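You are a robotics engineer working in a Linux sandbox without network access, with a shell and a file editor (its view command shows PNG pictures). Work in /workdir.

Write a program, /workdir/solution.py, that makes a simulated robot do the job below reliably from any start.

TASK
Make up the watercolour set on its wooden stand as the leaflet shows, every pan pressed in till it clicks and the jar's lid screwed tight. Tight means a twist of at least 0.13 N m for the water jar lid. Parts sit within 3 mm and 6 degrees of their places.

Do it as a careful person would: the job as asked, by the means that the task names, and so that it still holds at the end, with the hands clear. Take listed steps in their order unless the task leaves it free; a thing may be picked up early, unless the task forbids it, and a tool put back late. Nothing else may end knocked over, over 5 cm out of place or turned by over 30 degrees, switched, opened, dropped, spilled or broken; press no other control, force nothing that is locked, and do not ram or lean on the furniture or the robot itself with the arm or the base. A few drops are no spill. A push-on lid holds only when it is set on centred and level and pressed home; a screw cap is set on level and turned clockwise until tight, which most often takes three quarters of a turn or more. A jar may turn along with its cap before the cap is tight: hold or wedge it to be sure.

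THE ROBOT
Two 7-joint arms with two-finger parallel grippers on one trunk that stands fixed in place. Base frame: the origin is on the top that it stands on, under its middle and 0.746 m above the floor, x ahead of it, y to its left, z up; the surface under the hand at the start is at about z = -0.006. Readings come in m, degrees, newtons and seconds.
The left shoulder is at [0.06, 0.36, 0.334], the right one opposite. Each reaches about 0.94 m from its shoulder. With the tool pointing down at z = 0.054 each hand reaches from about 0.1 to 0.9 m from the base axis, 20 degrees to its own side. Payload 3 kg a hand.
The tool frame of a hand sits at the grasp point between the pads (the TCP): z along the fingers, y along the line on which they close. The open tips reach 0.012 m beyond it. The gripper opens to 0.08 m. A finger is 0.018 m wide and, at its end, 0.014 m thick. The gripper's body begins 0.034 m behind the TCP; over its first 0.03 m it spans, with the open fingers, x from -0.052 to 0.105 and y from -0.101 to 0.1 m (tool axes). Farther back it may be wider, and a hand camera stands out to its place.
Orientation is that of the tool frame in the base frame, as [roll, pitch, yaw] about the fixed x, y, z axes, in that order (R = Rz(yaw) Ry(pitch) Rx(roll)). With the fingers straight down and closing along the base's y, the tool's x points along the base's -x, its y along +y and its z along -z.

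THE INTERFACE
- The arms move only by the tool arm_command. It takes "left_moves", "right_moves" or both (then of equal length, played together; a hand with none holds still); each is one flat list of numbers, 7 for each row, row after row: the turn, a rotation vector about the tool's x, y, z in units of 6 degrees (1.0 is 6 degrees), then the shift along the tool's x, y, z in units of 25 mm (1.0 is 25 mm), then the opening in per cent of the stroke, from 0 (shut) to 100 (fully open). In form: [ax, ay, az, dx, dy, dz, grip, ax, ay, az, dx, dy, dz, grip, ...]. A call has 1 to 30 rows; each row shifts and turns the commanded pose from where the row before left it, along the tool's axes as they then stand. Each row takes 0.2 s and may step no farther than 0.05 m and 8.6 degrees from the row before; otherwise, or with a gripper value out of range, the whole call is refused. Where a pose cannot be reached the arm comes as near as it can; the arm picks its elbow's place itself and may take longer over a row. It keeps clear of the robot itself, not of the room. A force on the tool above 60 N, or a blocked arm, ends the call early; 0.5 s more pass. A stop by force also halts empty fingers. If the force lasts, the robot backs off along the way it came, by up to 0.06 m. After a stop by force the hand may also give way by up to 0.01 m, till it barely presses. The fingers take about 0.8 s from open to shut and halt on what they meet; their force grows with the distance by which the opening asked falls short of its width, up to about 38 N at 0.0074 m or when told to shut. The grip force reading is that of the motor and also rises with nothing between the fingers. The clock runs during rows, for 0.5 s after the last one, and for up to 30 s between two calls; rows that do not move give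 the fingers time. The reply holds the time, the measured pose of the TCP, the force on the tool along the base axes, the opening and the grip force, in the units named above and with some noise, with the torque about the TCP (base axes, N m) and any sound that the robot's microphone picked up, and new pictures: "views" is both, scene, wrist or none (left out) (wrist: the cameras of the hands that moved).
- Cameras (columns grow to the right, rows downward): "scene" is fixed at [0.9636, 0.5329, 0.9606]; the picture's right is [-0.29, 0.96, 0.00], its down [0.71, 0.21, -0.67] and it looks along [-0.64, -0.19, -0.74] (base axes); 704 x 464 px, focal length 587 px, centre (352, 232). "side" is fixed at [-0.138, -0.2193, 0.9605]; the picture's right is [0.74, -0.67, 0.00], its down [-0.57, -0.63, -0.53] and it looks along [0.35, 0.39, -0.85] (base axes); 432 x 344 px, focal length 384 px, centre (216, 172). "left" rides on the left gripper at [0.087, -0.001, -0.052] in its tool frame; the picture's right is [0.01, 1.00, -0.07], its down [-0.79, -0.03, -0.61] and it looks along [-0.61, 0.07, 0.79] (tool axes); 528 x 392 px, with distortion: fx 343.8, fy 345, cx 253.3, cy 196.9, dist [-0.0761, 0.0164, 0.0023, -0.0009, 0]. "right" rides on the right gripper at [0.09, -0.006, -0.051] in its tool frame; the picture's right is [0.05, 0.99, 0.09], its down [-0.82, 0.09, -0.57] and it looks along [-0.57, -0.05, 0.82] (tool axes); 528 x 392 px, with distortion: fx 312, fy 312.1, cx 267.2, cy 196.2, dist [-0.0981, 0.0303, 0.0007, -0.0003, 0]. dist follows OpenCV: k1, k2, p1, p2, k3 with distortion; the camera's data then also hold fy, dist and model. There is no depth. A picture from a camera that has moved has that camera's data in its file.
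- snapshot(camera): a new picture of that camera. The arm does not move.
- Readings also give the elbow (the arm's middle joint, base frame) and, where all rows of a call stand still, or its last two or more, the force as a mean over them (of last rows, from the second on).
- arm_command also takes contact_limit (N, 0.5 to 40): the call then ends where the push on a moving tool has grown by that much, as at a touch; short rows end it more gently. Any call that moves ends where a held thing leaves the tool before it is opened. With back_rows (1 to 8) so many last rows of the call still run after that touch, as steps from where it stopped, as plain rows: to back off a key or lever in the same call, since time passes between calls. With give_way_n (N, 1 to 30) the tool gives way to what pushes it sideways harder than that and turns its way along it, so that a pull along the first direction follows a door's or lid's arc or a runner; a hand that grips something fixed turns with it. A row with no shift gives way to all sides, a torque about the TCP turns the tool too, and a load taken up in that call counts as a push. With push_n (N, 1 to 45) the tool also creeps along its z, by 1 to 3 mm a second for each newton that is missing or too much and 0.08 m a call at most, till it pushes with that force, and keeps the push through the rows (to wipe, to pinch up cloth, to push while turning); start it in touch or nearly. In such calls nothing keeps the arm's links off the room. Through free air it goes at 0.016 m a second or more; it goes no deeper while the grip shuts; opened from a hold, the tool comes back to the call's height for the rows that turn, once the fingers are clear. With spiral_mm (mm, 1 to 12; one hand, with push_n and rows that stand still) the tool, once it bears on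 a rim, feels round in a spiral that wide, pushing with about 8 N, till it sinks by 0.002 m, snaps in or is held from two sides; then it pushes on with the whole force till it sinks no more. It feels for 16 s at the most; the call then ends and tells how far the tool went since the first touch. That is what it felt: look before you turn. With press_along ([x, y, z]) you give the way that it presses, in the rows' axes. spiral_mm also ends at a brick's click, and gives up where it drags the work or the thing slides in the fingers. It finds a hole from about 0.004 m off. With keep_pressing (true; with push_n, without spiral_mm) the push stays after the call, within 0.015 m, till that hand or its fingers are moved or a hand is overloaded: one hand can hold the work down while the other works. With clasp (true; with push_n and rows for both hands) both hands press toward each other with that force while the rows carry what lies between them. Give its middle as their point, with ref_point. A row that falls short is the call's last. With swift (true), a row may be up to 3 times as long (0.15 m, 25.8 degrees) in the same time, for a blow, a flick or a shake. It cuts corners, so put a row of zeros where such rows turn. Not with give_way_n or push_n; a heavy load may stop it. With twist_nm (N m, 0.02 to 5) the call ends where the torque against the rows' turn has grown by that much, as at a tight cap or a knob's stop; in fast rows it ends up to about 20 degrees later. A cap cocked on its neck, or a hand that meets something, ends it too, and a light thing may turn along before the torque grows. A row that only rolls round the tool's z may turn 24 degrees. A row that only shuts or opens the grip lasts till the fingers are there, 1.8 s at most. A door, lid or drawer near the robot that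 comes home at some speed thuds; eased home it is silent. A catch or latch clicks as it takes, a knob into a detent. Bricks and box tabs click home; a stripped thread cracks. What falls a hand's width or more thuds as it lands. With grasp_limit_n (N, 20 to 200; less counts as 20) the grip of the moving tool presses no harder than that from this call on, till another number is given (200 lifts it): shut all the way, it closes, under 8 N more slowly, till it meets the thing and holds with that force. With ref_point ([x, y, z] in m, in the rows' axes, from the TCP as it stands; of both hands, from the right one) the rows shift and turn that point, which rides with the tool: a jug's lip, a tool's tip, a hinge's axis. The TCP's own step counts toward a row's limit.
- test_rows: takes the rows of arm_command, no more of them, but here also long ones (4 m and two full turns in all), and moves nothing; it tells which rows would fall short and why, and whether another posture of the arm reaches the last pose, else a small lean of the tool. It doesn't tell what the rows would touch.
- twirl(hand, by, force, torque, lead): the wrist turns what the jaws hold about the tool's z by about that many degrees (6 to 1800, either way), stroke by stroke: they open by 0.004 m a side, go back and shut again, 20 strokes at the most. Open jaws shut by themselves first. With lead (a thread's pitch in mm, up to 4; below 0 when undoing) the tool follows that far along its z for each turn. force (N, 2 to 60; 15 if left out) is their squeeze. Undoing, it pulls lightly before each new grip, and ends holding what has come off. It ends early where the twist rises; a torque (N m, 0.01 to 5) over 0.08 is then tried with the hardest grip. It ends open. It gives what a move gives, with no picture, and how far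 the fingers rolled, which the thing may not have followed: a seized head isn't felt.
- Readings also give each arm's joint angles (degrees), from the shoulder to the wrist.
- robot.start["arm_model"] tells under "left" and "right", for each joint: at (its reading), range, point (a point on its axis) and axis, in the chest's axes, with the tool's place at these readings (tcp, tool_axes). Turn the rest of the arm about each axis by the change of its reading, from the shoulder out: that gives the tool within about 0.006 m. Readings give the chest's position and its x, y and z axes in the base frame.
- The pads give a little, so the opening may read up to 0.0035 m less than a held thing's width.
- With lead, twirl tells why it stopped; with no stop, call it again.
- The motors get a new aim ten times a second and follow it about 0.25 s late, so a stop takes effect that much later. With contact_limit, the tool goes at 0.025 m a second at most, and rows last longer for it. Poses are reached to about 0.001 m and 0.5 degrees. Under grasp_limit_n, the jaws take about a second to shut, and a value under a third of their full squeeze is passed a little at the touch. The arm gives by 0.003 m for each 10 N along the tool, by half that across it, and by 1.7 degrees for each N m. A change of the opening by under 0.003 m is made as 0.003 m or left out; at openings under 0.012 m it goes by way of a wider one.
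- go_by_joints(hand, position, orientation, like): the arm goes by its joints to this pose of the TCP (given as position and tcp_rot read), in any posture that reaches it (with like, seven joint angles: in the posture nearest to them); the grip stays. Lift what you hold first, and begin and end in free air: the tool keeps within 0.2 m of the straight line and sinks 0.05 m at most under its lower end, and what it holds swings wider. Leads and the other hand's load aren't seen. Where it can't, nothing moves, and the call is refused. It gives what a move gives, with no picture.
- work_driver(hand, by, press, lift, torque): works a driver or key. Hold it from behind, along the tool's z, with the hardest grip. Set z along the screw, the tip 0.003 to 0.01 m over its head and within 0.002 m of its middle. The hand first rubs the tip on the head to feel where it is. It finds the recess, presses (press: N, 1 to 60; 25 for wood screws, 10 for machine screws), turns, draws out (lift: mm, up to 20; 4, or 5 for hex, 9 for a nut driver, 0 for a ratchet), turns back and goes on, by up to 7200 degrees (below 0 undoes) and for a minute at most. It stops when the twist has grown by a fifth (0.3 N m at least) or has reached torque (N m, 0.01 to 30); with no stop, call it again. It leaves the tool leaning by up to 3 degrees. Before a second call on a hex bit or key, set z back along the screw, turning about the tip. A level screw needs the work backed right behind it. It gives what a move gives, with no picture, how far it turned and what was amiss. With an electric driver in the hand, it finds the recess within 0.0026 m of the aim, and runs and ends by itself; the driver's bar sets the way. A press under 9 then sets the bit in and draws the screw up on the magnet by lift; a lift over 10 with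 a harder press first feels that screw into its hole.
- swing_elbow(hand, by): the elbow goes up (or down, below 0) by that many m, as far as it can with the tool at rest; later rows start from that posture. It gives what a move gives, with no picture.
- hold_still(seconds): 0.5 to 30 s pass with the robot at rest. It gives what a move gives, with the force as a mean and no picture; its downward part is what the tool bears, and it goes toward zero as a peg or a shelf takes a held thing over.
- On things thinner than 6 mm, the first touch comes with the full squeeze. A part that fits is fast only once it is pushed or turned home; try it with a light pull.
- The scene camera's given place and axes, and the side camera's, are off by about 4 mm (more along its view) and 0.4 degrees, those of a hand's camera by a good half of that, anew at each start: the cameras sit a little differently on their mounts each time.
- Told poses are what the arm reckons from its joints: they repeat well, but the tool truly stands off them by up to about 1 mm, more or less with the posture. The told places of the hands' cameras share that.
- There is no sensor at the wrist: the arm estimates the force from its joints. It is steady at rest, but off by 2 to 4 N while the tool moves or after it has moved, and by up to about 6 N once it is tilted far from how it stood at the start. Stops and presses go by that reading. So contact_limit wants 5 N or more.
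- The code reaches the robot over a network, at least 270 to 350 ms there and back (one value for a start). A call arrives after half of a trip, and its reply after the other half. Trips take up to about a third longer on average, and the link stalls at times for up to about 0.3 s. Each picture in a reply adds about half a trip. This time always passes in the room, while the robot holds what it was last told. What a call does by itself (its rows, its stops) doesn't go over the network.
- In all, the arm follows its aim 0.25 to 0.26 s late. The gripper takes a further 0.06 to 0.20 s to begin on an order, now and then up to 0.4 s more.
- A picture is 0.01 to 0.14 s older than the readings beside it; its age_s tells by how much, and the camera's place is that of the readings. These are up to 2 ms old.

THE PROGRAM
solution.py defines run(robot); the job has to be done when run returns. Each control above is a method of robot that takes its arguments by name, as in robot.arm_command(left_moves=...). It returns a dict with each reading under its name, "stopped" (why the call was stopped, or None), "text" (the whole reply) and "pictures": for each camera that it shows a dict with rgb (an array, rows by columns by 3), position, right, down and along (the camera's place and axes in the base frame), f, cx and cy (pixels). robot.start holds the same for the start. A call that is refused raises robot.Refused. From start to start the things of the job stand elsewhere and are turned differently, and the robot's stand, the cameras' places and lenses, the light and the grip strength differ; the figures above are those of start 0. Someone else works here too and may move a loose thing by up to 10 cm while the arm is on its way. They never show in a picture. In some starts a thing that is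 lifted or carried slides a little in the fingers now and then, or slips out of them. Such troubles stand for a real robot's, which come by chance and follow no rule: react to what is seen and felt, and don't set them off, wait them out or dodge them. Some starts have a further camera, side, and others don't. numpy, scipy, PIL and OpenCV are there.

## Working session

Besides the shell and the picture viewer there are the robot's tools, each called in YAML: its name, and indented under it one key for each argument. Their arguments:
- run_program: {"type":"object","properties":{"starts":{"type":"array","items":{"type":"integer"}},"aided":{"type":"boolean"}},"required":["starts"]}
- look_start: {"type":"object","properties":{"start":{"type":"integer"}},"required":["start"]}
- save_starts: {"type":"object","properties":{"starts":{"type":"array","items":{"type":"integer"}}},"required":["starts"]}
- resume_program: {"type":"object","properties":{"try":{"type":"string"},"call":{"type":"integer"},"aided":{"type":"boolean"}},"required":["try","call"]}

Start 0 reads:
clock: 0.0
left_position: [0.068, 0.7798, 0.2779]
left_tcp_rot: [-179.9, 0.0, -180.0]
left_contact_force: [0.0, 0.0, 0.0]
left_ft_torque: [0.0, 0.0, 0.0]
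left_gripper_width: 0.08
left_grasp_force: 0.0
left_joint angles: [-87.2, -18.1, -1.7, 146.7, -0.7, 51.5, -88.3]
left_elbow: [0.057, 0.34, 0.66]
right_position: [0.6622, 0.015, 0.2479]
right_tcp_rot: [-180.0, 0.0, -180.0]
right_contact_force: [0.0, 0.0, 0.0]
right_ft_torque: [0.0, 0.0, 0.0]
right_gripper_width: 0.08
right_grasp_force: 0.0
right_joint angles: [27.8, 33.1, 5.2, 83.7, -3.2, 63.3, 33.7]
right_elbow: [0.2699, -0.241, 0.5542]
chest position: [-0.0002, -0.0001, 0.334]
chest axes: [[1.0, 0.0002, 0.0], [-0.0002, 1.0, 0.0], [0.0, 0.0, 1.0]]
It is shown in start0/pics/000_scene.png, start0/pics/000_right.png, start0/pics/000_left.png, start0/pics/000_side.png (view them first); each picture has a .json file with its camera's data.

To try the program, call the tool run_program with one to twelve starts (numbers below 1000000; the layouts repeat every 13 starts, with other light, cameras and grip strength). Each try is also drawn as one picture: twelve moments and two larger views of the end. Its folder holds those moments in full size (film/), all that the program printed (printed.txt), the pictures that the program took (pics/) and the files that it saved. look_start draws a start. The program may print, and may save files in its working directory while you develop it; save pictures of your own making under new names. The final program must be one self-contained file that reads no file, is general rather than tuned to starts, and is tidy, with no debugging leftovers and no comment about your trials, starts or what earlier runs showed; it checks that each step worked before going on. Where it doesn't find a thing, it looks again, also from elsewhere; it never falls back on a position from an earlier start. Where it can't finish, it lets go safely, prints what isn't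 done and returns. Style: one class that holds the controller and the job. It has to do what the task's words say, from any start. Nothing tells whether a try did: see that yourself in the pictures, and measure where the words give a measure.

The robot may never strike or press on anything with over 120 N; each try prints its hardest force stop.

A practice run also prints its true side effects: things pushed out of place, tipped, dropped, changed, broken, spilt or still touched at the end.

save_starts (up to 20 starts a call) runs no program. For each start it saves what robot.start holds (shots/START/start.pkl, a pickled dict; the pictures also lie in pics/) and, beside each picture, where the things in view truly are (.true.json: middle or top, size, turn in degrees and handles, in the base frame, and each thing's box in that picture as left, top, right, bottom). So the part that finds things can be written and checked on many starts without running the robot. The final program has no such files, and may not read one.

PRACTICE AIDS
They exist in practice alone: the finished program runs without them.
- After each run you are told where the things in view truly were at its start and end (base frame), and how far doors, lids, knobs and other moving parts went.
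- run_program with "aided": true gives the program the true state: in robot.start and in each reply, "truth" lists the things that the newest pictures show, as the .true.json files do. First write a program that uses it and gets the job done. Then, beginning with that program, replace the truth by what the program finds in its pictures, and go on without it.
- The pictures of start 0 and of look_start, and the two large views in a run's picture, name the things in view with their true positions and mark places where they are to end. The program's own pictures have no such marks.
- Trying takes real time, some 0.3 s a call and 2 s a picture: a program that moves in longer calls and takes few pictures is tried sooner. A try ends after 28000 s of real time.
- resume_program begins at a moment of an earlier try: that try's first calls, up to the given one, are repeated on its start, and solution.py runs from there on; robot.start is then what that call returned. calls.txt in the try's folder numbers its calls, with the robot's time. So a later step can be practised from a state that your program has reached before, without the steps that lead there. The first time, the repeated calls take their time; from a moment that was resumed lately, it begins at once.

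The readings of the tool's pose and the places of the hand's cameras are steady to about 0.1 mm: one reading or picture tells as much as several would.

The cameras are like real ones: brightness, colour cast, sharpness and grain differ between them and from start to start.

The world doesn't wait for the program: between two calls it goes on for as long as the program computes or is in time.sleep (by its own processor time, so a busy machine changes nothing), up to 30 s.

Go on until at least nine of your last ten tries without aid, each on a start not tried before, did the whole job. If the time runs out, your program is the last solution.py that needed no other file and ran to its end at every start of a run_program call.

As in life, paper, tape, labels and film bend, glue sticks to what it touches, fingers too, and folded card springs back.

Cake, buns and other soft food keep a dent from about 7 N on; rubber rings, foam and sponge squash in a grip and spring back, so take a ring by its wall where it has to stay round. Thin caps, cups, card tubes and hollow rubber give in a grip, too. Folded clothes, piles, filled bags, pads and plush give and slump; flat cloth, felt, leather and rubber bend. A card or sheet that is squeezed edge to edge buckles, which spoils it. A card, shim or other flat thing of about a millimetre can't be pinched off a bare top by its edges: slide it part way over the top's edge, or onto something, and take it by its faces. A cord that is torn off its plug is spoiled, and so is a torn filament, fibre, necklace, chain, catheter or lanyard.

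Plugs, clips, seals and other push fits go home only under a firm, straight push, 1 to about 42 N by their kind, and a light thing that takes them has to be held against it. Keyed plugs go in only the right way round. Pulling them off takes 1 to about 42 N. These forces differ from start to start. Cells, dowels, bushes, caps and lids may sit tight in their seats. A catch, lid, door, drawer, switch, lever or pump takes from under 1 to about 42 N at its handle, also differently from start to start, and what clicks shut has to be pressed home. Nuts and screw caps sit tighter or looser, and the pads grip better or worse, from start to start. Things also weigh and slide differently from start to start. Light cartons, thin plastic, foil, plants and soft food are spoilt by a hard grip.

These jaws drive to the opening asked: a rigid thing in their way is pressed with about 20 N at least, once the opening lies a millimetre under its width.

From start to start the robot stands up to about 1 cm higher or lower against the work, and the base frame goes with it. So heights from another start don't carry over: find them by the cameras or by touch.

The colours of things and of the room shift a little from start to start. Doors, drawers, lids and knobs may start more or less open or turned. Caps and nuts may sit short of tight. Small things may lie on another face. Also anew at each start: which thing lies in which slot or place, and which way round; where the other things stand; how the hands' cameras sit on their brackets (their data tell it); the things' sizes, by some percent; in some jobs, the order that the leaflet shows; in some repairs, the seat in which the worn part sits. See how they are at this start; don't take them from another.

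```bash
cd /workdir; ls -laR . | head -60; for f in start0/pics/*.json; do echo $f; cat $f; echo; done; nproc; free -g; python3 -V
```

```text
.:
total 16
drwxr-xr-x  4 agent agent 4096 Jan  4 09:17 .
drwxr-xr-x 22 root  root  4096 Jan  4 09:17 ..
drwxr-xr-x  2 agent agent 4096 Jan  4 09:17 pics
drwxr-xr-x  3 agent agent 4096 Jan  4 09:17 start0

./pics:
total 8
drwxr-xr-x 2 agent agent 4096 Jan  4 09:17 .
drwxr-xr-x 4 agent agent 4096 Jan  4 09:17 ..

./start0:
total 12
drwxr-xr-x 3 agent agent 4096 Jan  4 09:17 .
drwxr-xr-x 4 agent agent 4096 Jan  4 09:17 ..
drwxr-xr-x 2 agent agent 4096 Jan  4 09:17 pics

./start0/pics:
total 1324
drwxr-xr-x 2 agent agent   4096 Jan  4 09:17 .
drwxr-xr-x 3 agent agent   4096 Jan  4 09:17 ..
-rw-r--r-- 1 agent agent    277 Jan  1  1970 000_left.json
-rw-r--r-- 1 agent agent 298988 Jan  1  1970 000_left.png
-rw-r--r-- 1 agent agent    279 Jan  1  1970 000_right.json
-rw-r--r-- 1 agent agent 294290 Jan  1  1970 000_right.png
-rw-r--r-- 1 agent agent    197 Jan  1  1970 000_scene.json
-rw-r--r-- 1 agent agent 481884 Jan  1  1970 000_scene.png
-rw-r--r-- 1 agent agent    199 Jan  1  1970 000_side.json
-rw-r--r-- 1 agent agent 250332 Jan  1  1970 000_side.png
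start0/pics/000_left.json
{"position": [-0.0198, 0.7776, 0.3301], "right": [-0.0148, 0.9974, 0.0711], "down": [0.789, -0.032, 0.6136], "along": [0.6143, 0.0652, -0.7864], "f": 343.8, "cx": 253.3, "cy": 196.9, "fy": 345.0, "dist": [-0.0761, 0.0164, 0.0023, -0.0009, 0], "model": "radial", "age_s": 0.023}
start0/pics/000_right.json
{"position": [0.5721, 0.0102, 0.2994], "right": [-0.0495, 0.9943, -0.0944], "down": [0.8186, 0.0946, 0.5665], "along": [0.5721, -0.0493, -0.8186], "f": 312.0, "cx": 267.2, "cy": 196.2, "fy": 312.1, "dist": [-0.0981, 0.0303, 0.0007, -0.0003, 0], "model": "radial", "age_s": 0.045}
start0/pics/000_scene.json
{"position": [0.9636, 0.5329, 0.9606], "right": [-0.2864, 0.9581, 0.0], "down": [0.7126, 0.213, -0.6685], "along": [-0.6405, -0.1915, -0.7437], "f": 587.4, "cx": 352.0, "cy": 232.0, "age_s": 0.115}
start0/pics/000_side.json
{"position": [-0.138, -0.2193, 0.9605], "right": [0.7415, -0.6709, 0.0], "down": [-0.5694, -0.6293, -0.5288], "along": [0.3548, 0.3921, -0.8487], "f": 383.6, "cx": 216.0, "cy": 172.0, "age_s": 0.063}
2
               total        used        free      shared  buff/cache   available
Mem:               3           0           3           0           0           3
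Swap:              0           0           0
Python 3.13.15
```

View /workdir/start0/pics/000_scene.png

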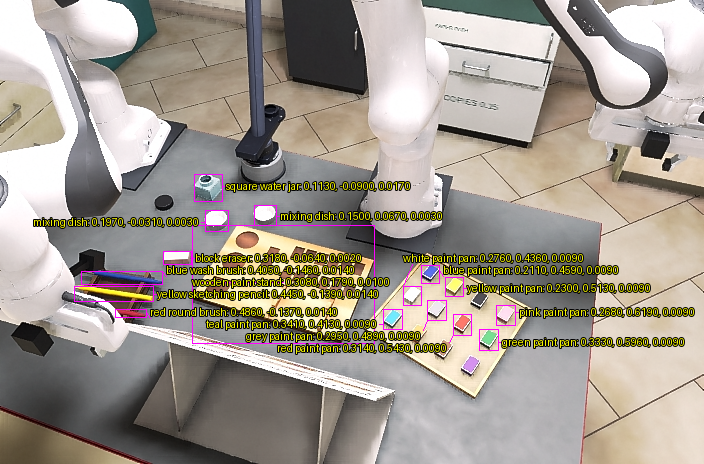

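View /workdir/start0/pics/000_right.png

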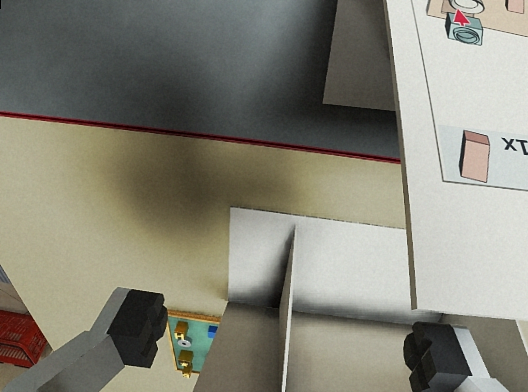

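View /workdir/start0/pics/000_left.png

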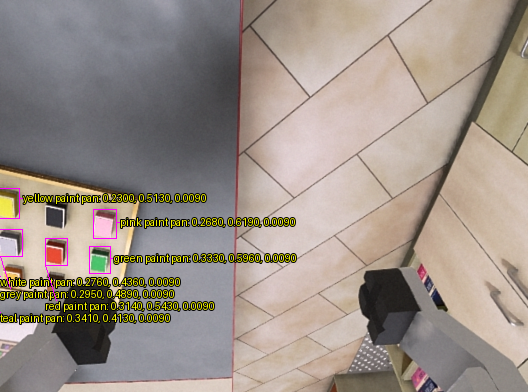

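View /workdir/start0/pics/000_side.png

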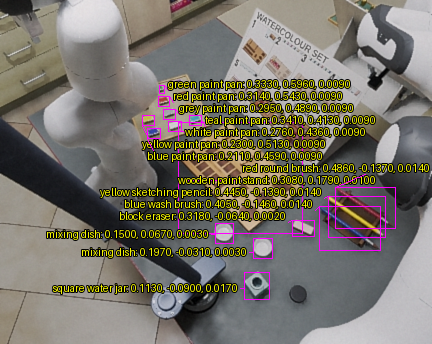

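save_starts:
  starts: [0,1,2,3,4,5,6,7,8,9,10,11,12,13,14,15,16,17,18,19]

```text
shots/0: start.pkl, pics/000_scene.true.json, pics/000_right.true.json, pics/000_left.true.json, pics/000_side.true.json
shots/1: start.pkl, pics/000_scene.true.json, pics/000_right.true.json, pics/000_left.true.json, pics/000_side.true.json
shots/2: start.pkl, pics/000_scene.true.json, pics/000_right.true.json, pics/000_left.true.json, pics/000_side.true.json
shots/3: start.pkl, pics/000_scene.true.json, pics/000_right.true.json, pics/000_left.true.json, pics/000_side.true.json
shots/4: start.pkl, pics/000_scene.true.json, pics/000_right.true.json, pics/000_left.true.json, pics/000_side.true.json
shots/5: start.pkl, pics/000_scene.true.json, pics/000_right.true.json, pics/000_left.true.json, pics/000_side.true.json
shots/6: start.pkl, pics/000_scene.true.json, pics/000_right.true.json, pics/000_left.true.json, pics/000_side.true.json
shots/7: start.pkl, pics/000_scene.true.json, pics/000_right.true.json, pics/000_left.true.json, pics/000_side.true.json
shots/8: start.pkl, pics/000_scene.true.json, pics/000_right.true.json, pics/000_left.true.json, pics/000_side.true.json
shots/9: start.pkl, pics/000_scene.true.json, pics/000_right.true.json, pics/000_left.true.json, pics/000_side.true.json
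shots/10: start.pkl, pics/000_scene.true.json, pics/000_right.true.json, pics/000_left.true.json, pics/000_side.true.json
shots/11: start.pkl, pics/000_scene.true.json, pics/000_right.true.json, pics/000_left.true.json, pics/000_side.true.json
shots/12: start.pkl, pics/000_scene.true.json, pics/000_right.true.json, pics/000_left.true.json, pics/000_side.true.json
shots/13: start.pkl, pics/000_scene.true.json, pics/000_right.true.json, pics/000_left.true.json, pics/000_side.true.json
shots/14: start.pkl, pics/000_scene.true.json, pics/000_right.true.json, pics/000_left.true.json, pics/000_side.true.json
shots/15: start.pkl, pics/000_scene.true.json, pics/000_right.true.json, pics/000_left.true.json, pics/000_side.true.json
shots/16: start.pkl, pics/000_scene.true.json, pics/000_right.true.json, pics/000_left.true.json, pics/000_side.true.json
shots/17: start.pkl, pics/000_scene.true.json, pics/000_right.true.json, pics/000_left.true.json, pics/000_side.true.json
shots/18: start.pkl, pics/000_scene.true.json, pics/000_right.true.json, pics/000_left.true.json, pics/000_side.true.json
shots/19: start.pkl, pics/000_scene.true.json, pics/000_right.true.json, pics/000_left.true.json, pics/000_side.true.json
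```

```bash
cd /workdir; ls shots/0/pics; cat shots/0/pics/000_scene.true.json; echo; python3 -c "
import pickle
d=pickle.load(open('shots/0/start.pkl','rb'))
for k,v in d.items():
    if k=='pictures':
        for c,p in v.items(): print(c,{a:(b if a!='rgb' else b.shape) for a,b in p.items()})
    else: print(k,v)
"; python3 -c "import cv2,scipy,numpy;print(cv2.__version__,scipy.__version__,numpy.__version__)"; pip list 2>/dev/null
```

```text
000_left.json
000_left.png
000_left.true.json
000_right.json
000_right.png
000_right.true.json
000_scene.json
000_scene.png
000_scene.true.json
000_side.json
000_side.png
000_side.true.json
{"time_s": 0.0, "things": [{"name": "wooden paint stand", "centre": [0.308, 0.179, 0.01], "size": [0.315, 0.203, 0.031], "yaw": -92.0, "tilt": 0, "foot_top_z": [-0.006, 0.026], "box": [192, 225, 374, 343]}, {"name": "mixing dish", "centre": [0.15, 0.067, 0.003], "size": [0.049, 0.049, 0.018], "yaw": 21.0, "tilt": 0, "foot_top_z": [-0.006, 0.012], "box": [254, 205, 276, 225]}, {"name": "mixing dish", "centre": [0.197, -0.031, 0.003], "size": [0.049, 0.049, 0.018], "yaw": 23.0, "tilt": 0, "foot_top_z": [-0.006, 0.012], "box": [205, 210, 228, 231]}, {"name": "square water jar", "centre": [0.113, -0.09, 0.017], "size": [0.043, 0.043, 0.046], "yaw": -96.0, "tilt": 0, "foot_top_z": [-0.006, 0.04], "box": [194, 174, 222, 201]}, {"name": "block eraser", "centre": [0.318, -0.064, 0.002], "size": [0.022, 0.053, 0.016], "yaw": 20.0, "tilt": 0, "foot_top_z": [-0.006, 0.01], "box": [163, 251, 191, 264]}, {"name": "red round brush", "centre": [0.486, -0.137, 0.014], "size": [0.187, 0.009, 0.009], "yaw": -83.0, "tilt": 7, "foot_top_z": [0.009, 0.019], "box": [115, 309, 146, 317]}, {"name": "blue wash brush", "centre": [0.405, -0.146, 0.014], "size": [0.187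, 0.009, 0.009], "yaw": -83.0, "tilt": 8, "foot_top_z": [0.009, 0.019], "box": [81, 271, 162, 284]}, {"name": "yellow sketching pencil", "centre": [0.445, -0.139, 0.014], "size": [0.175, 0.009, 0.009], "yaw": -83.0, "tilt": 7, "foot_top_z": [0.009, 0.019], "box": [74, 286, 153, 301]}, {"name": "white paint pan", "centre": [0.276, 0.436, 0.009], "size": [0.021, 0.032, 0.015], "yaw": -110.0, "tilt": 0, "foot_top_z": [0.001, 0.016], "box": [403, 286, 421, 305]}, {"name": "yellow paint pan", "centre": [0.23, 0.513, 0.009], "size": [0.021, 0.032, 0.015], "yaw": -110.0, "tilt": 0, "foot_top_z": [0.001, 0.016], "box": [445, 277, 463, 296]}, {"name": "grey paint pan", "centre": [0.295, 0.489, 0.009], "size": [0.021, 0.032, 0.015], "yaw": -110.0, "tilt": 0, "foot_top_z": [0.001, 0.016], "box": [427, 300, 446, 320]}, {"name": "red paint pan", "centre": [0.314, 0.543, 0.009], "size": [0.021, 0.032, 0.015], "yaw": -110.0, "tilt": 0, "foot_top_z": [0.001, 0.016], "box": [453, 314, 471, 335]}, {"name": "pink paint pan", "centre": [0.268, 0.619, 0.009], "size": [0.021, 0.032, 0.015], "yaw": -110.0, "tilt": 0, "foot_top_z": [0.001, 0.016], "box": [496, 305, 515, 325]}, {"name": "green paint pan", "centre": [0.333, 0.596, 0.009], "size": [0.021, 0.032, 0.015], "yaw": -110.0, "tilt": 0, "foot_top_z": [0.001, 0.016], "box": [479, 329, 498, 350]}, {"name": "blue paint pan", "centre": [0.211, 0.459, 0.009], "size": [0.021, 0.032, 0.015], "yaw": -110.0, "tilt": 0, "foot_top_z": [0.001, 0.016], "box": [421, 265, 439, 283]}, {"name": "teal paint pan", "centre": [0.341, 0.413, 0.009], "size": [0.021, 0.032, 0.015], "yaw": -110.0, "tilt": 0, "foot_top_z": [0.001, 0.016], "box": [383, 309, 402, 329]}]}
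stopped None
text clock: 0.0
left_position: [0.068, 0.7798, 0.2779]
left_tcp_rot: [-179.9, 0.0, -180.0]
left_contact_force: [0.0, 0.0, 0.0]
left_ft_torque: [0.0, 0.0, 0.0]
left_gripper_width: 0.08
left_grasp_force: 0.0
left_joint angles: [-87.2, -18.1, -1.7, 146.7, -0.7, 51.5, -88.3]
left_elbow: [0.057, 0.34, 0.66]
right_position: [0.6622, 0.015, 0.2479]
right_tcp_rot: [-180.0, 0.0, -180.0]
right_contact_force: [0.0, 0.0, 0.0]
right_ft_torque: [0.0, 0.0, 0.0]
right_gripper_width: 0.08
right_grasp_force: 0.0
right_joint angles: [27.8, 33.1, 5.2, 83.7, -3.2, 63.3, 33.7]
right_elbow: [0.2699, -0.241, 0.5542]
chest position: [-0.0002, -0.0001, 0.334]
chest axes: [[1.0, 0.0002, 0.0], [-0.0002, 1.0, 0.0], [0.0, 0.0, 1.0]]
clock 0.0
left_position [0.068, 0.7798, 0.2779]
left_tcp_rot [-179.9, 0.0, -180.0]
left_contact_force [0.0, 0.0, 0.0]
left_ft_torque [0.0, 0.0, 0.0]
left_gripper_width 0.08
left_grasp_force 0.0
left_joint angles [-87.2, -18.1, -1.7, 146.7, -0.7, 51.5, -88.3]
left_elbow [0.057, 0.34, 0.66]
right_position [0.6622, 0.015, 0.2479]
right_tcp_rot [-180.0, 0.0, -180.0]
right_contact_force [0.0, 0.0, 0.0]
right_ft_torque [0.0, 0.0, 0.0]
right_gripper_width 0.08
right_grasp_force 0.0
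right_joint angles [27.8, 33.1, 5.2, 83.7, -3.2, 63.3, 33.7]
right_elbow [0.2699, -0.241, 0.5542]
chest position [-0.0002, -0.0001, 0.334]
chest axes [[1.0, 0.0002, 0.0], [-0.0002, 1.0, 0.0], [0.0, 0.0, 1.0]]
scene {'position': array([0.9636, 0.5329, 0.9606]), 'right': array([-0.2864,  0.9581,  0.    ]), 'down': array([ 0.7126,  0.213 , -0.6685]), 'along': array([-0.6405, -0.1915, -0.7437]), 'f': 587.4, 'cx': 352.0, 'cy': 232.0, 'age_s': 0.115, 'rgb': (464, 704, 3)}
right {'position': array([0.5721, 0.0102, 0.2994]), 'right': array([-0.0495,  0.9943, -0.0944]), 'down': array([0.8186, 0.0946, 0.5665]), 'along': array([ 0.5721, -0.0493, -0.8186]), 'f': 312.0, 'cx': 267.2, 'cy': 196.2, 'fy': 312.1, 'dist': array([-0.0981,  0.0303,  0.0007, -0.0003,  0.    ]), 'model': 'radial', 'age_s': 0.045, 'rgb': (392, 528, 3)}
left {'position': array([-0.0198,  0.7776,  0.3301]), 'right': array([-0.0148,  0.9974,  0.0711]), 'down': array([ 0.789 , -0.032 ,  0.6136]), 'along': array([ 0.6143,  0.0652, -0.7864]), 'f': 343.8, 'cx': 253.3, 'cy': 196.9, 'fy': 345.0, 'dist': array([-0.0761,  0.0164,  0.0023, -0.0009,  0.    ]), 'model': 'radial', 'age_s': 0.023, 'rgb': (392, 528, 3)}
side {'position': array([-0.138 , -0.2193,  0.9605]), 'right': array([ 0.7415, -0.6709,  0.    ]), 'down': array([-0.5694, -0.6293, -0.5288]), 'along': array([ 0.3548,  0.3921, -0.8487]), 'f': 383.6, 'cx': 216.0, 'cy': 172.0, 'age_s': 0.063, 'rgb': (344, 432, 3)}
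arm_model {'left': {'at': [-87.17, -18.09, -1.66, 146.68, -0.68, 51.47, -88.31], 'range': [[-164.0, 164.0], [-99.0, 99.0], [-164.0, 164.0], [6.0, 174.0], [-164.0, 164.0], [-33.0, 179.0], [-209.0, 119.0]], 'point': [[0.06, 0.36, 0.0], [0.06, 0.36, 0.0], [0.0552, 0.262, 0.3004], [0.0566, 0.3404, 0.326], [0.0659, 0.6919, 0.151], [0.0659, 0.6919, 0.151], [0.0684, 0.7797, 0.0439]], 'axis': [[0.0, 0.0, -1.0], [-0.9988, 0.0493, 0.0], [0.0153, 0.3101, -0.9506], [-0.9997, 0.0217, -0.009], [-0.0226, -0.7813, 0.6238], [-0.9996, 0.0292, 0.0003], [0.0003, 0.0012, 1.0]], 'slides': [False, False, False, False, False, False, False], 'tcp': [0.0683, 0.7796, -0.0561], 'tool_axes': [[-1.0, -0.0003, 0.0003], [-0.0003, 1.0, -0.0012], [-0.0003, -0.0012, -1.0]]}, 'right': {'at': [27.83, 33.1, 5.24, 83.74, -3.21, 63.29, 33.66], 'range': [[-164.0, 164.0], [-99.0, 99.0], [-164.0, 164.0], [6.0, 174.0], [-164.0, 164.0], [-33.0, 179.0], [-209.0, 119.0]], 'point': [[0.06, -0.36, 0.0], [0.06, -0.36, 0.0], [0.2126, -0.2794, 0.2647], [0.27, -0.2406, 0.2199], [0.5889, -0.0338, 0.121], [0.5889, -0.0338, 0.121], [0.6621, 0.015, 0.014]], 'axis': [[0.0, 0.0, 1.0], [-0.4669, 0.8843, 0.0], [0.483, 0.255, 0.8377], [-0.5325, 0.845, 0.0498], [0.7436, 0.4952, -0.4492], [-0.5543, 0.8323, -0.0002], [0.0003, -0.0001, -1.0]], 'slides': [False, False, False, False, False, False, False], 'tcp': [0.6622, 0.015, -0.086], 'tool_axes': [[-1.0, -0.0002, -0.0003], [-0.0002, 1.0, -0.0001], [0.0003, -0.0001, -1.0]]}}
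4.12.0 1.16.1 2.3.5
```

```bash
cd /workdir; mkdir -p v; python3 -c "
import cv2,numpy as np
ims=[cv2.imread(f'shots/{i}/pics/000_scene.png') for i in range(12)]
cv2.imwrite('v/a.png',np.vstack([np.hstack(ims[i:i+2]) for i in range(0,6,2)]))
cv2.imwrite('v/b.png',np.vstack([np.hstack(ims[i:i+2]) for i in range(6,12,2)]))
ims=[cv2.imread(f'shots/{i}/pics/000_side.png') for i in range(12)]
cv2.imwrite('v/c.png',np.vstack([np.hstack(ims[i:i+4]) for i in range(0,12,4)]))
"
```

```text
(no output)
```

View /workdir/v/a.png

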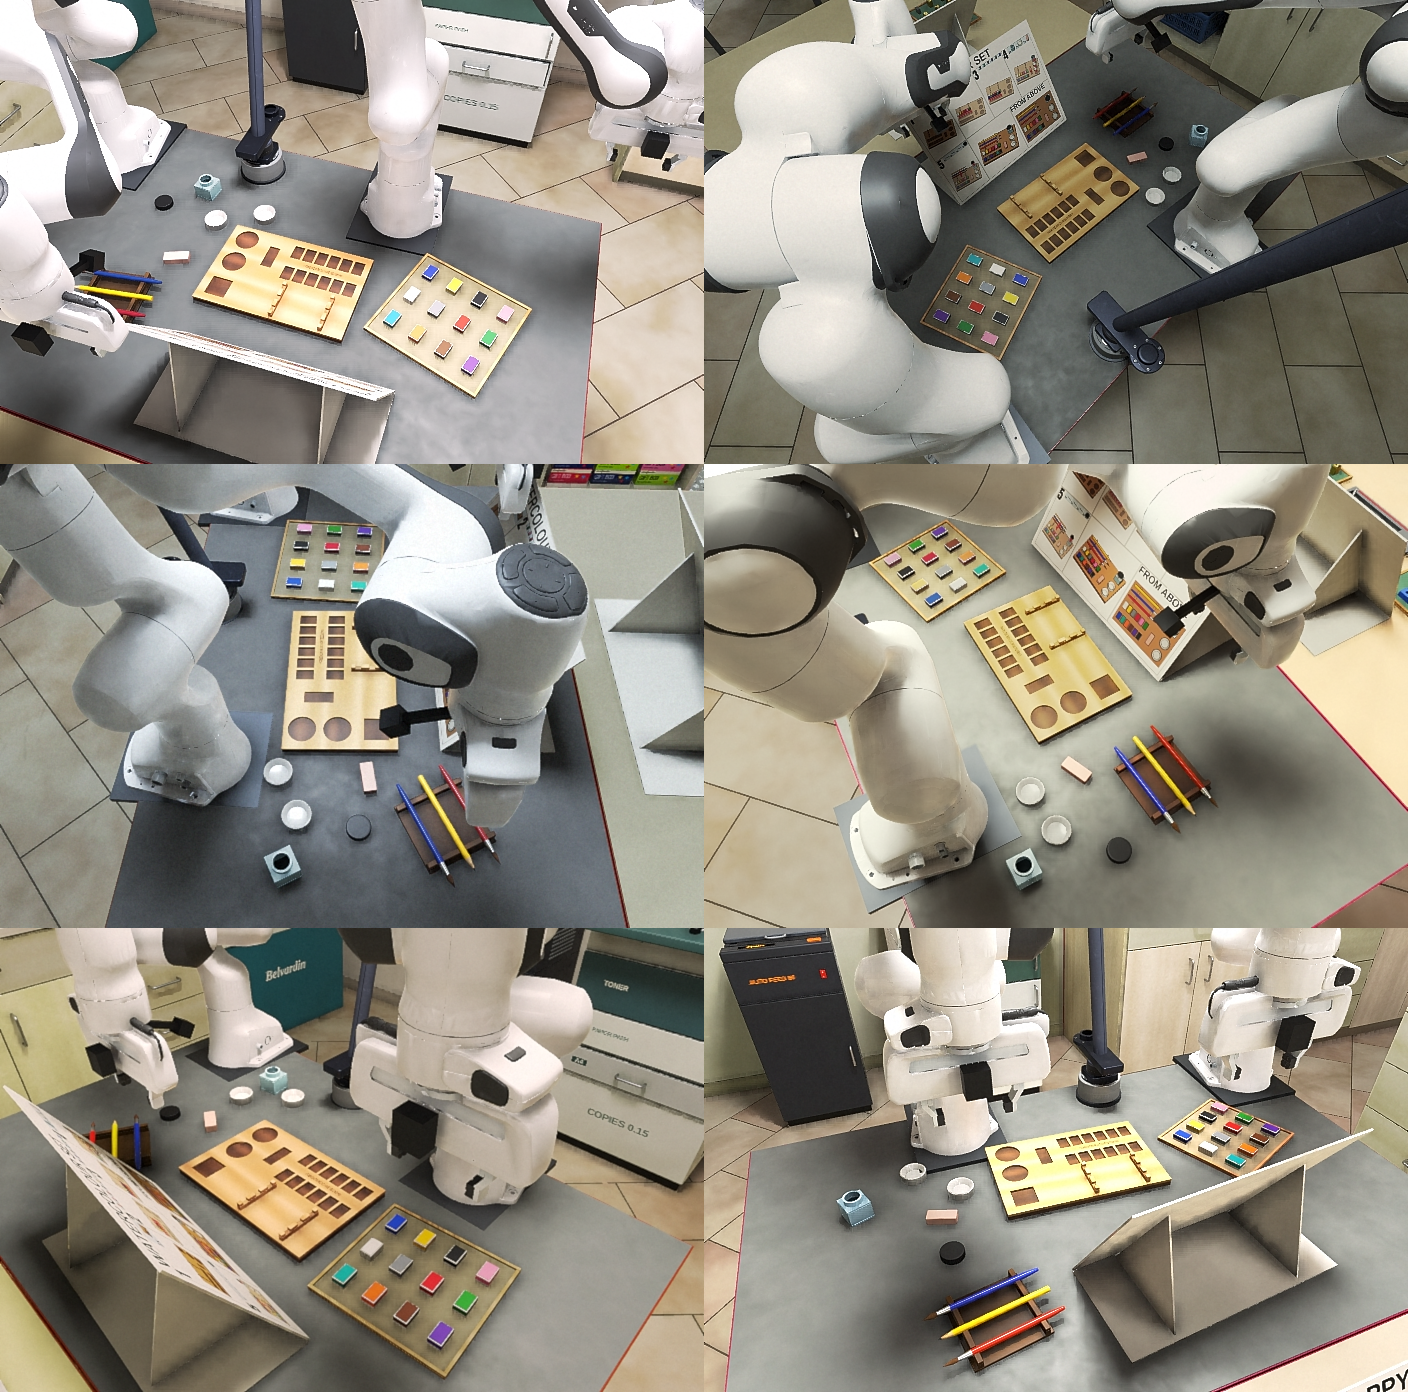

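View /workdir/v/c.png

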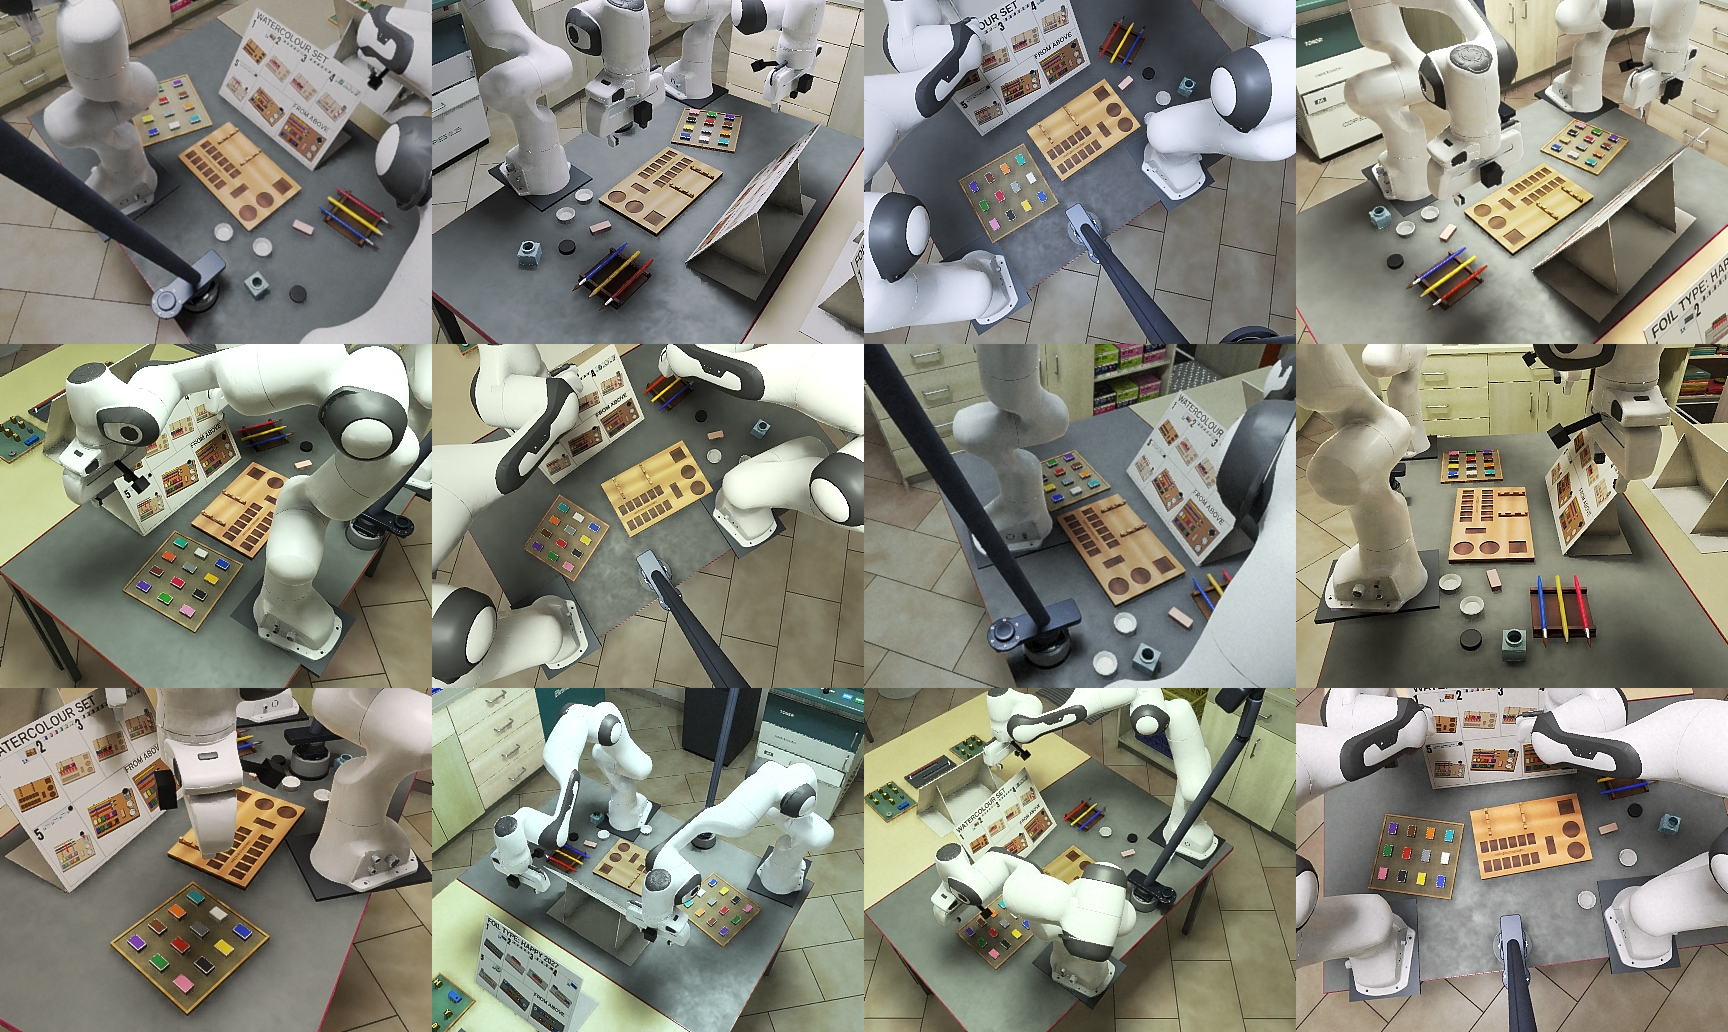

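```bash
cd /workdir; cat > tab.py <<'E'
import json,glob,pickle,sys
import numpy as np
for i in range(int(sys.argv[1]),int(sys.argv[2])):
    d=pickle.load(open(f'shots/{i}/start.pkl','rb'))
    T={}
    for f in glob.glob(f'shots/{i}/pics/*.true.json'):
        for t in json.load(open(f))['things']:
            T[(t['name'],tuple(t.get('centre',t.get('top'))))]=t
    print('==',i,'L',d['left_position'],d['left_tcp_rot'][2],'R',d['right_position'],d['right_tcp_rot'][2],list(d['pictures']), d['chest position'])
    s=''
    pan=False
    for k,t in sorted(T.items()):
        if 'pan' in k[0].split():
            if pan: continue
            pan=True
        if 'red round' in k[0] or 'blue wash' in k[0]: continue
        s+=f"{k[0][-9:]} {k[1]} {t['size'] if i in(0,1,13,14) else ''} {t['yaw']}; "
    print(s)
E
python3 tab.py 0 20
```

```text
== 0 L [0.068, 0.7798, 0.2779] -180.0 R [0.6622, 0.015, 0.2479] -180.0 ['scene', 'right', 'left', 'side'] [-0.0002, -0.0001, 0.334]
ck eraser (0.318, -0.064, 0.002) [0.022, 0.053, 0.016] 20.0; paint pan (0.211, 0.459, 0.009) [0.021, 0.032, 0.015] -110.0; xing dish (0.15, 0.067, 0.003) [0.049, 0.049, 0.018] 21.0; xing dish (0.197, -0.031, 0.003) [0.049, 0.049, 0.018] 23.0; water jar (0.113, -0.09, 0.017) [0.043, 0.043, 0.046] -96.0; int stand (0.308, 0.179, 0.01) [0.315, 0.203, 0.031] -92.0; ng pencil (0.445, -0.139, 0.014) [0.175, 0.009, 0.009] -83.0; 
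== 1 L [0.5549, 0.0729, 0.2779] -180.0 R [0.4104, -0.3572, 0.3325] -180.0 ['scene', 'right', 'left', 'side'] [-0.0, 0.0001, 0.3339]
ck eraser (0.327, -0.389, 0.001) [0.023, 0.054, 0.017] -22.0; paint pan (0.238, 0.082, 0.008) [0.022, 0.033, 0.016] -63.0; xing dish (0.204, -0.336, 0.002) [0.05, 0.05, 0.019] 5.0; xing dish (0.225, -0.42, 0.002) [0.05, 0.05, 0.019] -12.0; water jar (0.269, -0.572, 0.016) [0.044, 0.044, 0.047] -54.0; int stand (0.342, -0.155, 0.009) [0.322, 0.208, 0.032] -87.0; ng pencil (0.469, -0.478, 0.013) [0.179, 0.009, 0.009] -88.0; 
== 2 L [0.5565, 0.0617, 0.2655] -180.0 R [0.4625, -0.4966, 0.3336] -179.9 ['scene', 'right', 'left', 'side'] [0.0, -0.0, 0.3341]
ck eraser (0.344, -0.386, 0.008)  12.0; paint pan (0.16, 0.063, 0.014)  -91.0; xing dish (0.186, -0.388, 0.009)  3.0; xing dish (0.228, -0.464, 0.009)  6.0; water jar (0.218, -0.552, 0.023)  -60.0; int stand (0.282, -0.175, 0.016)  -87.0; ng pencil (0.477, -0.462, 0.02)  -61.0; 
== 3 L [0.5328, 0.0556, 0.3402] 180.0 R [0.4826, -0.4149, 0.3136] 179.9 ['scene', 'right', 'left', 'side'] [-0.0, -0.0001, 0.3339]
ck eraser (0.292, -0.392, 0.006)  24.0; paint pan (0.212, 0.078, 0.012)  -76.0; xing dish (0.203, -0.392, 0.007)  9.0; xing dish (0.211, -0.472, 0.007)  2.0; water jar (0.136, -0.505, 0.021)  -90.0; int stand (0.35, -0.157, 0.014)  -88.0; ng pencil (0.417, -0.475, 0.018)  -85.0; 
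== 4 L [0.4316, 0.5149, 0.3452] 180.0 R [0.4844, 0.0066, 0.2422] -179.8 ['scene', 'right', 'left', 'side'] [-0.0, 0.0001, 0.3339]
ck eraser (0.291, -0.146, 0.009)  -32.0; paint pan (0.261, 0.342, 0.015)  -85.0; xing dish (0.111, -0.084, 0.01)  -12.0; xing dish (0.184, -0.178, 0.01)  -31.0; water jar (0.101, -0.161, 0.024)  -84.0; int stand (0.319, 0.111, 0.017)  -89.0; ng pencil (0.477, -0.202, 0.021)  -118.0; 
== 5 L [0.485, 0.0184, 0.3153] 180.0 R [0.4205, -0.3708, 0.2903] 180.0 ['scene', 'right', 'left', 'side'] [0.0001, -0.0001, 0.3341]
ck eraser (0.297, -0.431, -0.001)  -18.0; paint pan (0.236, 0.092, 0.006)  -64.0; xing dish (0.16, -0.463, 0.0)  -9.0; xing dish (0.235, -0.384, 0.0)  -1.0; water jar (0.232, -0.573, 0.014)  -68.0; int stand (0.243, -0.157, 0.007)  -92.0; ng pencil (0.534, -0.393, 0.011)  -80.0; 
== 6 L [0.0689, 0.7798, 0.3211] -180.0 R [0.6018, 0.0232, 0.2917] -180.0 ['scene', 'right', 'left', 'side'] [0.0001, -0.0001, 0.3339]
ck eraser (0.306, -0.056, 0.002)  25.0; paint pan (0.174, 0.423, 0.009)  -81.0; xing dish (0.1, -0.091, 0.003)  11.0; xing dish (0.181, -0.022, 0.003)  -16.0; water jar (0.182, -0.118, 0.017)  -52.0; int stand (0.265, 0.2, 0.01)  -84.0; ng pencil (0.427, -0.073, 0.014)  -92.0; 
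== 7 L [0.5206, -0.036, 0.3396] -180.0 R [0.4741, -0.5, 0.3412] -180.0 ['scene', 'right', 'left', 'side'] [0.0001, 0.0001, 0.334]
ck eraser (0.285, -0.393, 0.0)  7.0; paint pan (0.21, 0.104, 0.007)  -93.0; xing dish (0.184, -0.391, 0.001)  -2.0; xing dish (0.228, -0.468, 0.001)  -2.0; water jar (0.302, -0.583, 0.015)  -101.0; int stand (0.308, -0.163, 0.008)  -97.0; ng pencil (0.419, -0.509, 0.012)  -98.0; 
== 8 L [0.4045, 0.5362, 0.3103] -180.0 R [0.4822, 0.0513, 0.2601] -180.0 ['scene', 'right', 'left', 'side'] [-0.0001, -0.0, 0.3339]
ck eraser (0.145, -0.003, -0.001)  -53.0; paint pan (0.325, 0.501, 0.005)  -147.0; xing dish (0.016, 0.137, 0.0)  -16.0; xing dish (0.075, 0.065, 0.0)  -68.0; water jar (-0.089, 0.03, 0.013)  -162.0; int stand (0.253, 0.217, 0.006)  -135.0; ng pencil (0.181, -0.157, 0.01)  -167.0; 
== 9 L [0.6566, 0.1166, 0.2569] 180.0 R [0.6946, -0.3598, 0.2575] 180.0 ['scene', 'right', 'left', 'side'] [-0.0, -0.0, 0.3339]
ck eraser (0.263, -0.414, 0.0)  7.0; paint pan (0.206, 0.133, 0.007)  -107.0; xing dish (0.074, -0.243, 0.001)  6.0; xing dish (0.19, -0.392, 0.001)  -25.0; water jar (0.12, -0.468, 0.015)  -97.0; int stand (0.289, -0.155, 0.008)  -92.0; ng pencil (0.37, -0.465, 0.012)  -94.0; 
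== 10 L [0.3407, 0.5109, 0.2371] -180.0 R [0.6335, 0.0066, 0.343] 180.0 ['scene', 'right', 'left', 'side'] [0.0, -0.0002, 0.334]
ck eraser (0.171, -0.14, 0.002)  -31.0; paint pan (0.265, 0.355, 0.009)  -94.0; xing dish (0.099, 0.024, 0.003)  12.0; xing dish (0.308, -0.175, 0.003)  -11.0; water jar (0.038, -0.223, 0.017)  -81.0; int stand (0.28, 0.138, 0.01)  -96.0; ng pencil (0.436, -0.198, 0.014)  -93.0; 
== 11 L [0.5015, 0.2288, 0.2597] -180.0 R [0.4598, -0.1554, 0.2584] 179.7 ['scene', 'right', 'left', 'side'] [0.0, -0.0001, 0.334]
ck eraser (0.309, -0.316, 0.002)  13.0; paint pan (0.198, 0.187, 0.009)  -104.0; xing dish (0.105, -0.22, 0.004)  28.0; xing dish (0.215, -0.358, 0.004)  17.0; water jar (0.302, -0.496, 0.018)  -114.0; int stand (0.312, -0.083, 0.01)  -85.0; ng pencil (0.473, -0.394, 0.015)  -82.0; 
== 12 L [0.5321, 0.1522, 0.2659] -180.0 R [0.4927, -0.2561, 0.3326] -180.0 ['scene', 'right', 'left', 'side'] [0.0, -0.0, 0.334]
ck eraser (0.259, -0.333, 0.004)  -29.0; paint pan (0.262, 0.17, 0.01)  -74.0; xing dish (0.166, -0.287, 0.005)  -21.0; xing dish (0.179, -0.379, 0.005)  3.0; water jar (0.214, -0.496, 0.018)  -62.0; int stand (0.352, -0.086, 0.011)  -91.0; ng pencil (0.398, -0.393, 0.015)  -91.0; 
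== 13 L [0.3922, 0.5451, 0.2788] -180.0 R [0.5956, 0.0958, 0.2817] -179.8 ['scene', 'right', 'left', 'side'] [-0.0001, 0.0001, 0.334]
ck eraser (0.318, -0.064, 0.002) [0.022, 0.053, 0.016] 20.0; paint pan (0.211, 0.459, 0.009) [0.021, 0.032, 0.015] -110.0; xing dish (0.15, 0.067, 0.003) [0.049, 0.049, 0.018] 21.0; xing dish (0.197, -0.031, 0.003) [0.049, 0.049, 0.018] 23.0; water jar (0.113, -0.09, 0.017) [0.043, 0.043, 0.046] -96.0; int stand (0.308, 0.179, 0.01) [0.315, 0.203, 0.031] -92.0; ng pencil (0.445, -0.139, 0.014) [0.175, 0.009, 0.009] -83.0; 
== 14 L [0.4758, 0.0924, 0.2345] -180.0 R [0.4114, -0.3066, 0.2522] -179.8 ['scene', 'right', 'left', 'side'] [0.0, 0.0001, 0.3339]
ck eraser (0.327, -0.389, 0.001) [0.023, 0.054, 0.017] -22.0; paint pan (0.238, 0.082, 0.008) [0.022, 0.033, 0.016] -63.0; xing dish (0.204, -0.336, 0.002) [0.05, 0.05, 0.019] 5.0; xing dish (0.225, -0.42, 0.002) [0.05, 0.05, 0.019] -12.0; water jar (0.269, -0.572, 0.016) [0.044, 0.044, 0.047] -54.0; int stand (0.342, -0.155, 0.009) [0.322, 0.208, 0.032] -87.0; ng pencil (0.47, -0.478, 0.013) [0.179, 0.009, 0.009] -88.0; 
== 15 L [0.5986, -0.0459, 0.3081] 179.9 R [0.5071, -0.4445, 0.2458] -180.0 ['scene', 'right', 'left', 'side'] [-0.0, 0.0001, 0.334]
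ck eraser (0.344, -0.386, 0.008)  12.0; paint pan (0.16, 0.063, 0.014)  -91.0; xing dish (0.186, -0.388, 0.009)  3.0; xing dish (0.228, -0.464, 0.009)  6.0; water jar (0.218, -0.552, 0.023)  -60.0; int stand (0.282, -0.175, 0.016)  -87.0; ng pencil (0.477, -0.462, 0.02)  -61.0; 
== 16 L [0.557, 0.0565, 0.2543] -180.0 R [0.5014, -0.4538, 0.34] 180.0 ['scene', 'right', 'left', 'side'] [-0.0, 0.0, 0.3342]
ck eraser (0.292, -0.392, 0.006)  24.0; paint pan (0.212, 0.078, 0.012)  -76.0; xing dish (0.203, -0.392, 0.007)  9.0; xing dish (0.211, -0.472, 0.007)  2.0; water jar (0.136, -0.505, 0.021)  -90.0; int stand (0.35, -0.157, 0.014)  -88.0; ng pencil (0.417, -0.475, 0.018)  -85.0; 
== 17 L [0.5077, 0.4698, 0.3497] 180.0 R [0.4839, 0.0346, 0.3088] -179.9 ['scene', 'right', 'left', 'side'] [0.0002, 0.0001, 0.3339]
ck eraser (0.291, -0.146, 0.009)  -32.0; paint pan (0.261, 0.342, 0.015)  -85.0; xing dish (0.111, -0.084, 0.01)  -12.0; xing dish (0.184, -0.178, 0.01)  -31.0; water jar (0.101, -0.161, 0.024)  -84.0; int stand (0.319, 0.111, 0.017)  -89.0; ng pencil (0.477, -0.202, 0.021)  -118.0; 
== 18 L [0.5574, 0.0504, 0.3387] 179.9 R [0.4929, -0.4556, 0.2603] -179.9 ['scene', 'right', 'left', 'side'] [-0.0002, -0.0002, 0.334]
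ck eraser (0.297, -0.431, -0.001)  -18.0; paint pan (0.236, 0.091, 0.006)  -64.0; xing dish (0.16, -0.463, 0.0)  -9.0; xing dish (0.234, -0.384, 0.0)  -1.0; water jar (0.232, -0.573, 0.014)  -68.0; int stand (0.243, -0.157, 0.007)  -92.0; ng pencil (0.533, -0.393, 0.011)  -80.0; 
== 19 L [0.0689, 0.7801, 0.3431] 180.0 R [0.6492, 0.0031, 0.3179] 180.0 ['scene', 'right', 'left', 'side'] [-0.0001, 0.0001, 0.3339]
ck eraser (0.306, -0.056, 0.002)  25.0; paint pan (0.174, 0.423, 0.009)  -81.0; xing dish (0.1, -0.091, 0.003)  11.0; xing dish (0.181, -0.022, 0.003)  -16.0; water jar (0.182, -0.118, 0.017)  -52.0; int stand (0.265, 0.2, 0.01)  -84.0; ng pencil (0.427, -0.073, 0.014)  -92.0; 
```

look_start:
  start: 1

```text
clock: 0.0
left_position: [0.5549, 0.0729, 0.2779]
left_tcp_rot: [180.0, 0.0, -180.0]
left_contact_force: [0.0, 0.0, 0.0]
left_ft_torque: [0.0, 0.0, 0.0]
left_gripper_width: 0.08
left_grasp_force: 0.1
left_joint angles: [25.1, 7.3, 5.1, 117.6, -0.8, 55.1, 30.6]
left_elbow: [0.1671, 0.3021, 0.637]
right_position: [0.4104, -0.3572, 0.3325]
right_tcp_rot: [180.0, 0.0, -180.0]
right_contact_force: [0.0, 0.0, 0.0]
right_ft_torque: [0.0, 0.0, 0.0]
right_gripper_width: 0.08
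right_grasp_force: 0.0
right_joint angles: [0.5, -35.7, 0.0, 152.5, 0.0, 63.2, 0.5]
right_elbow: [-0.058, -0.361, 0.6389]
chest position: [-0.0, 0.0001, 0.3339]
chest axes: [[1.0, -0.0003, 0.0], [0.0003, 1.0, 0.0], [0.0, 0.0, 1.0]]
pictures: runs/002_start1/pics/000_scene.png, runs/002_start1/pics/000_right.png, runs/002_start1/pics/000_left.png, runs/002_start1/pics/000_side.png
```

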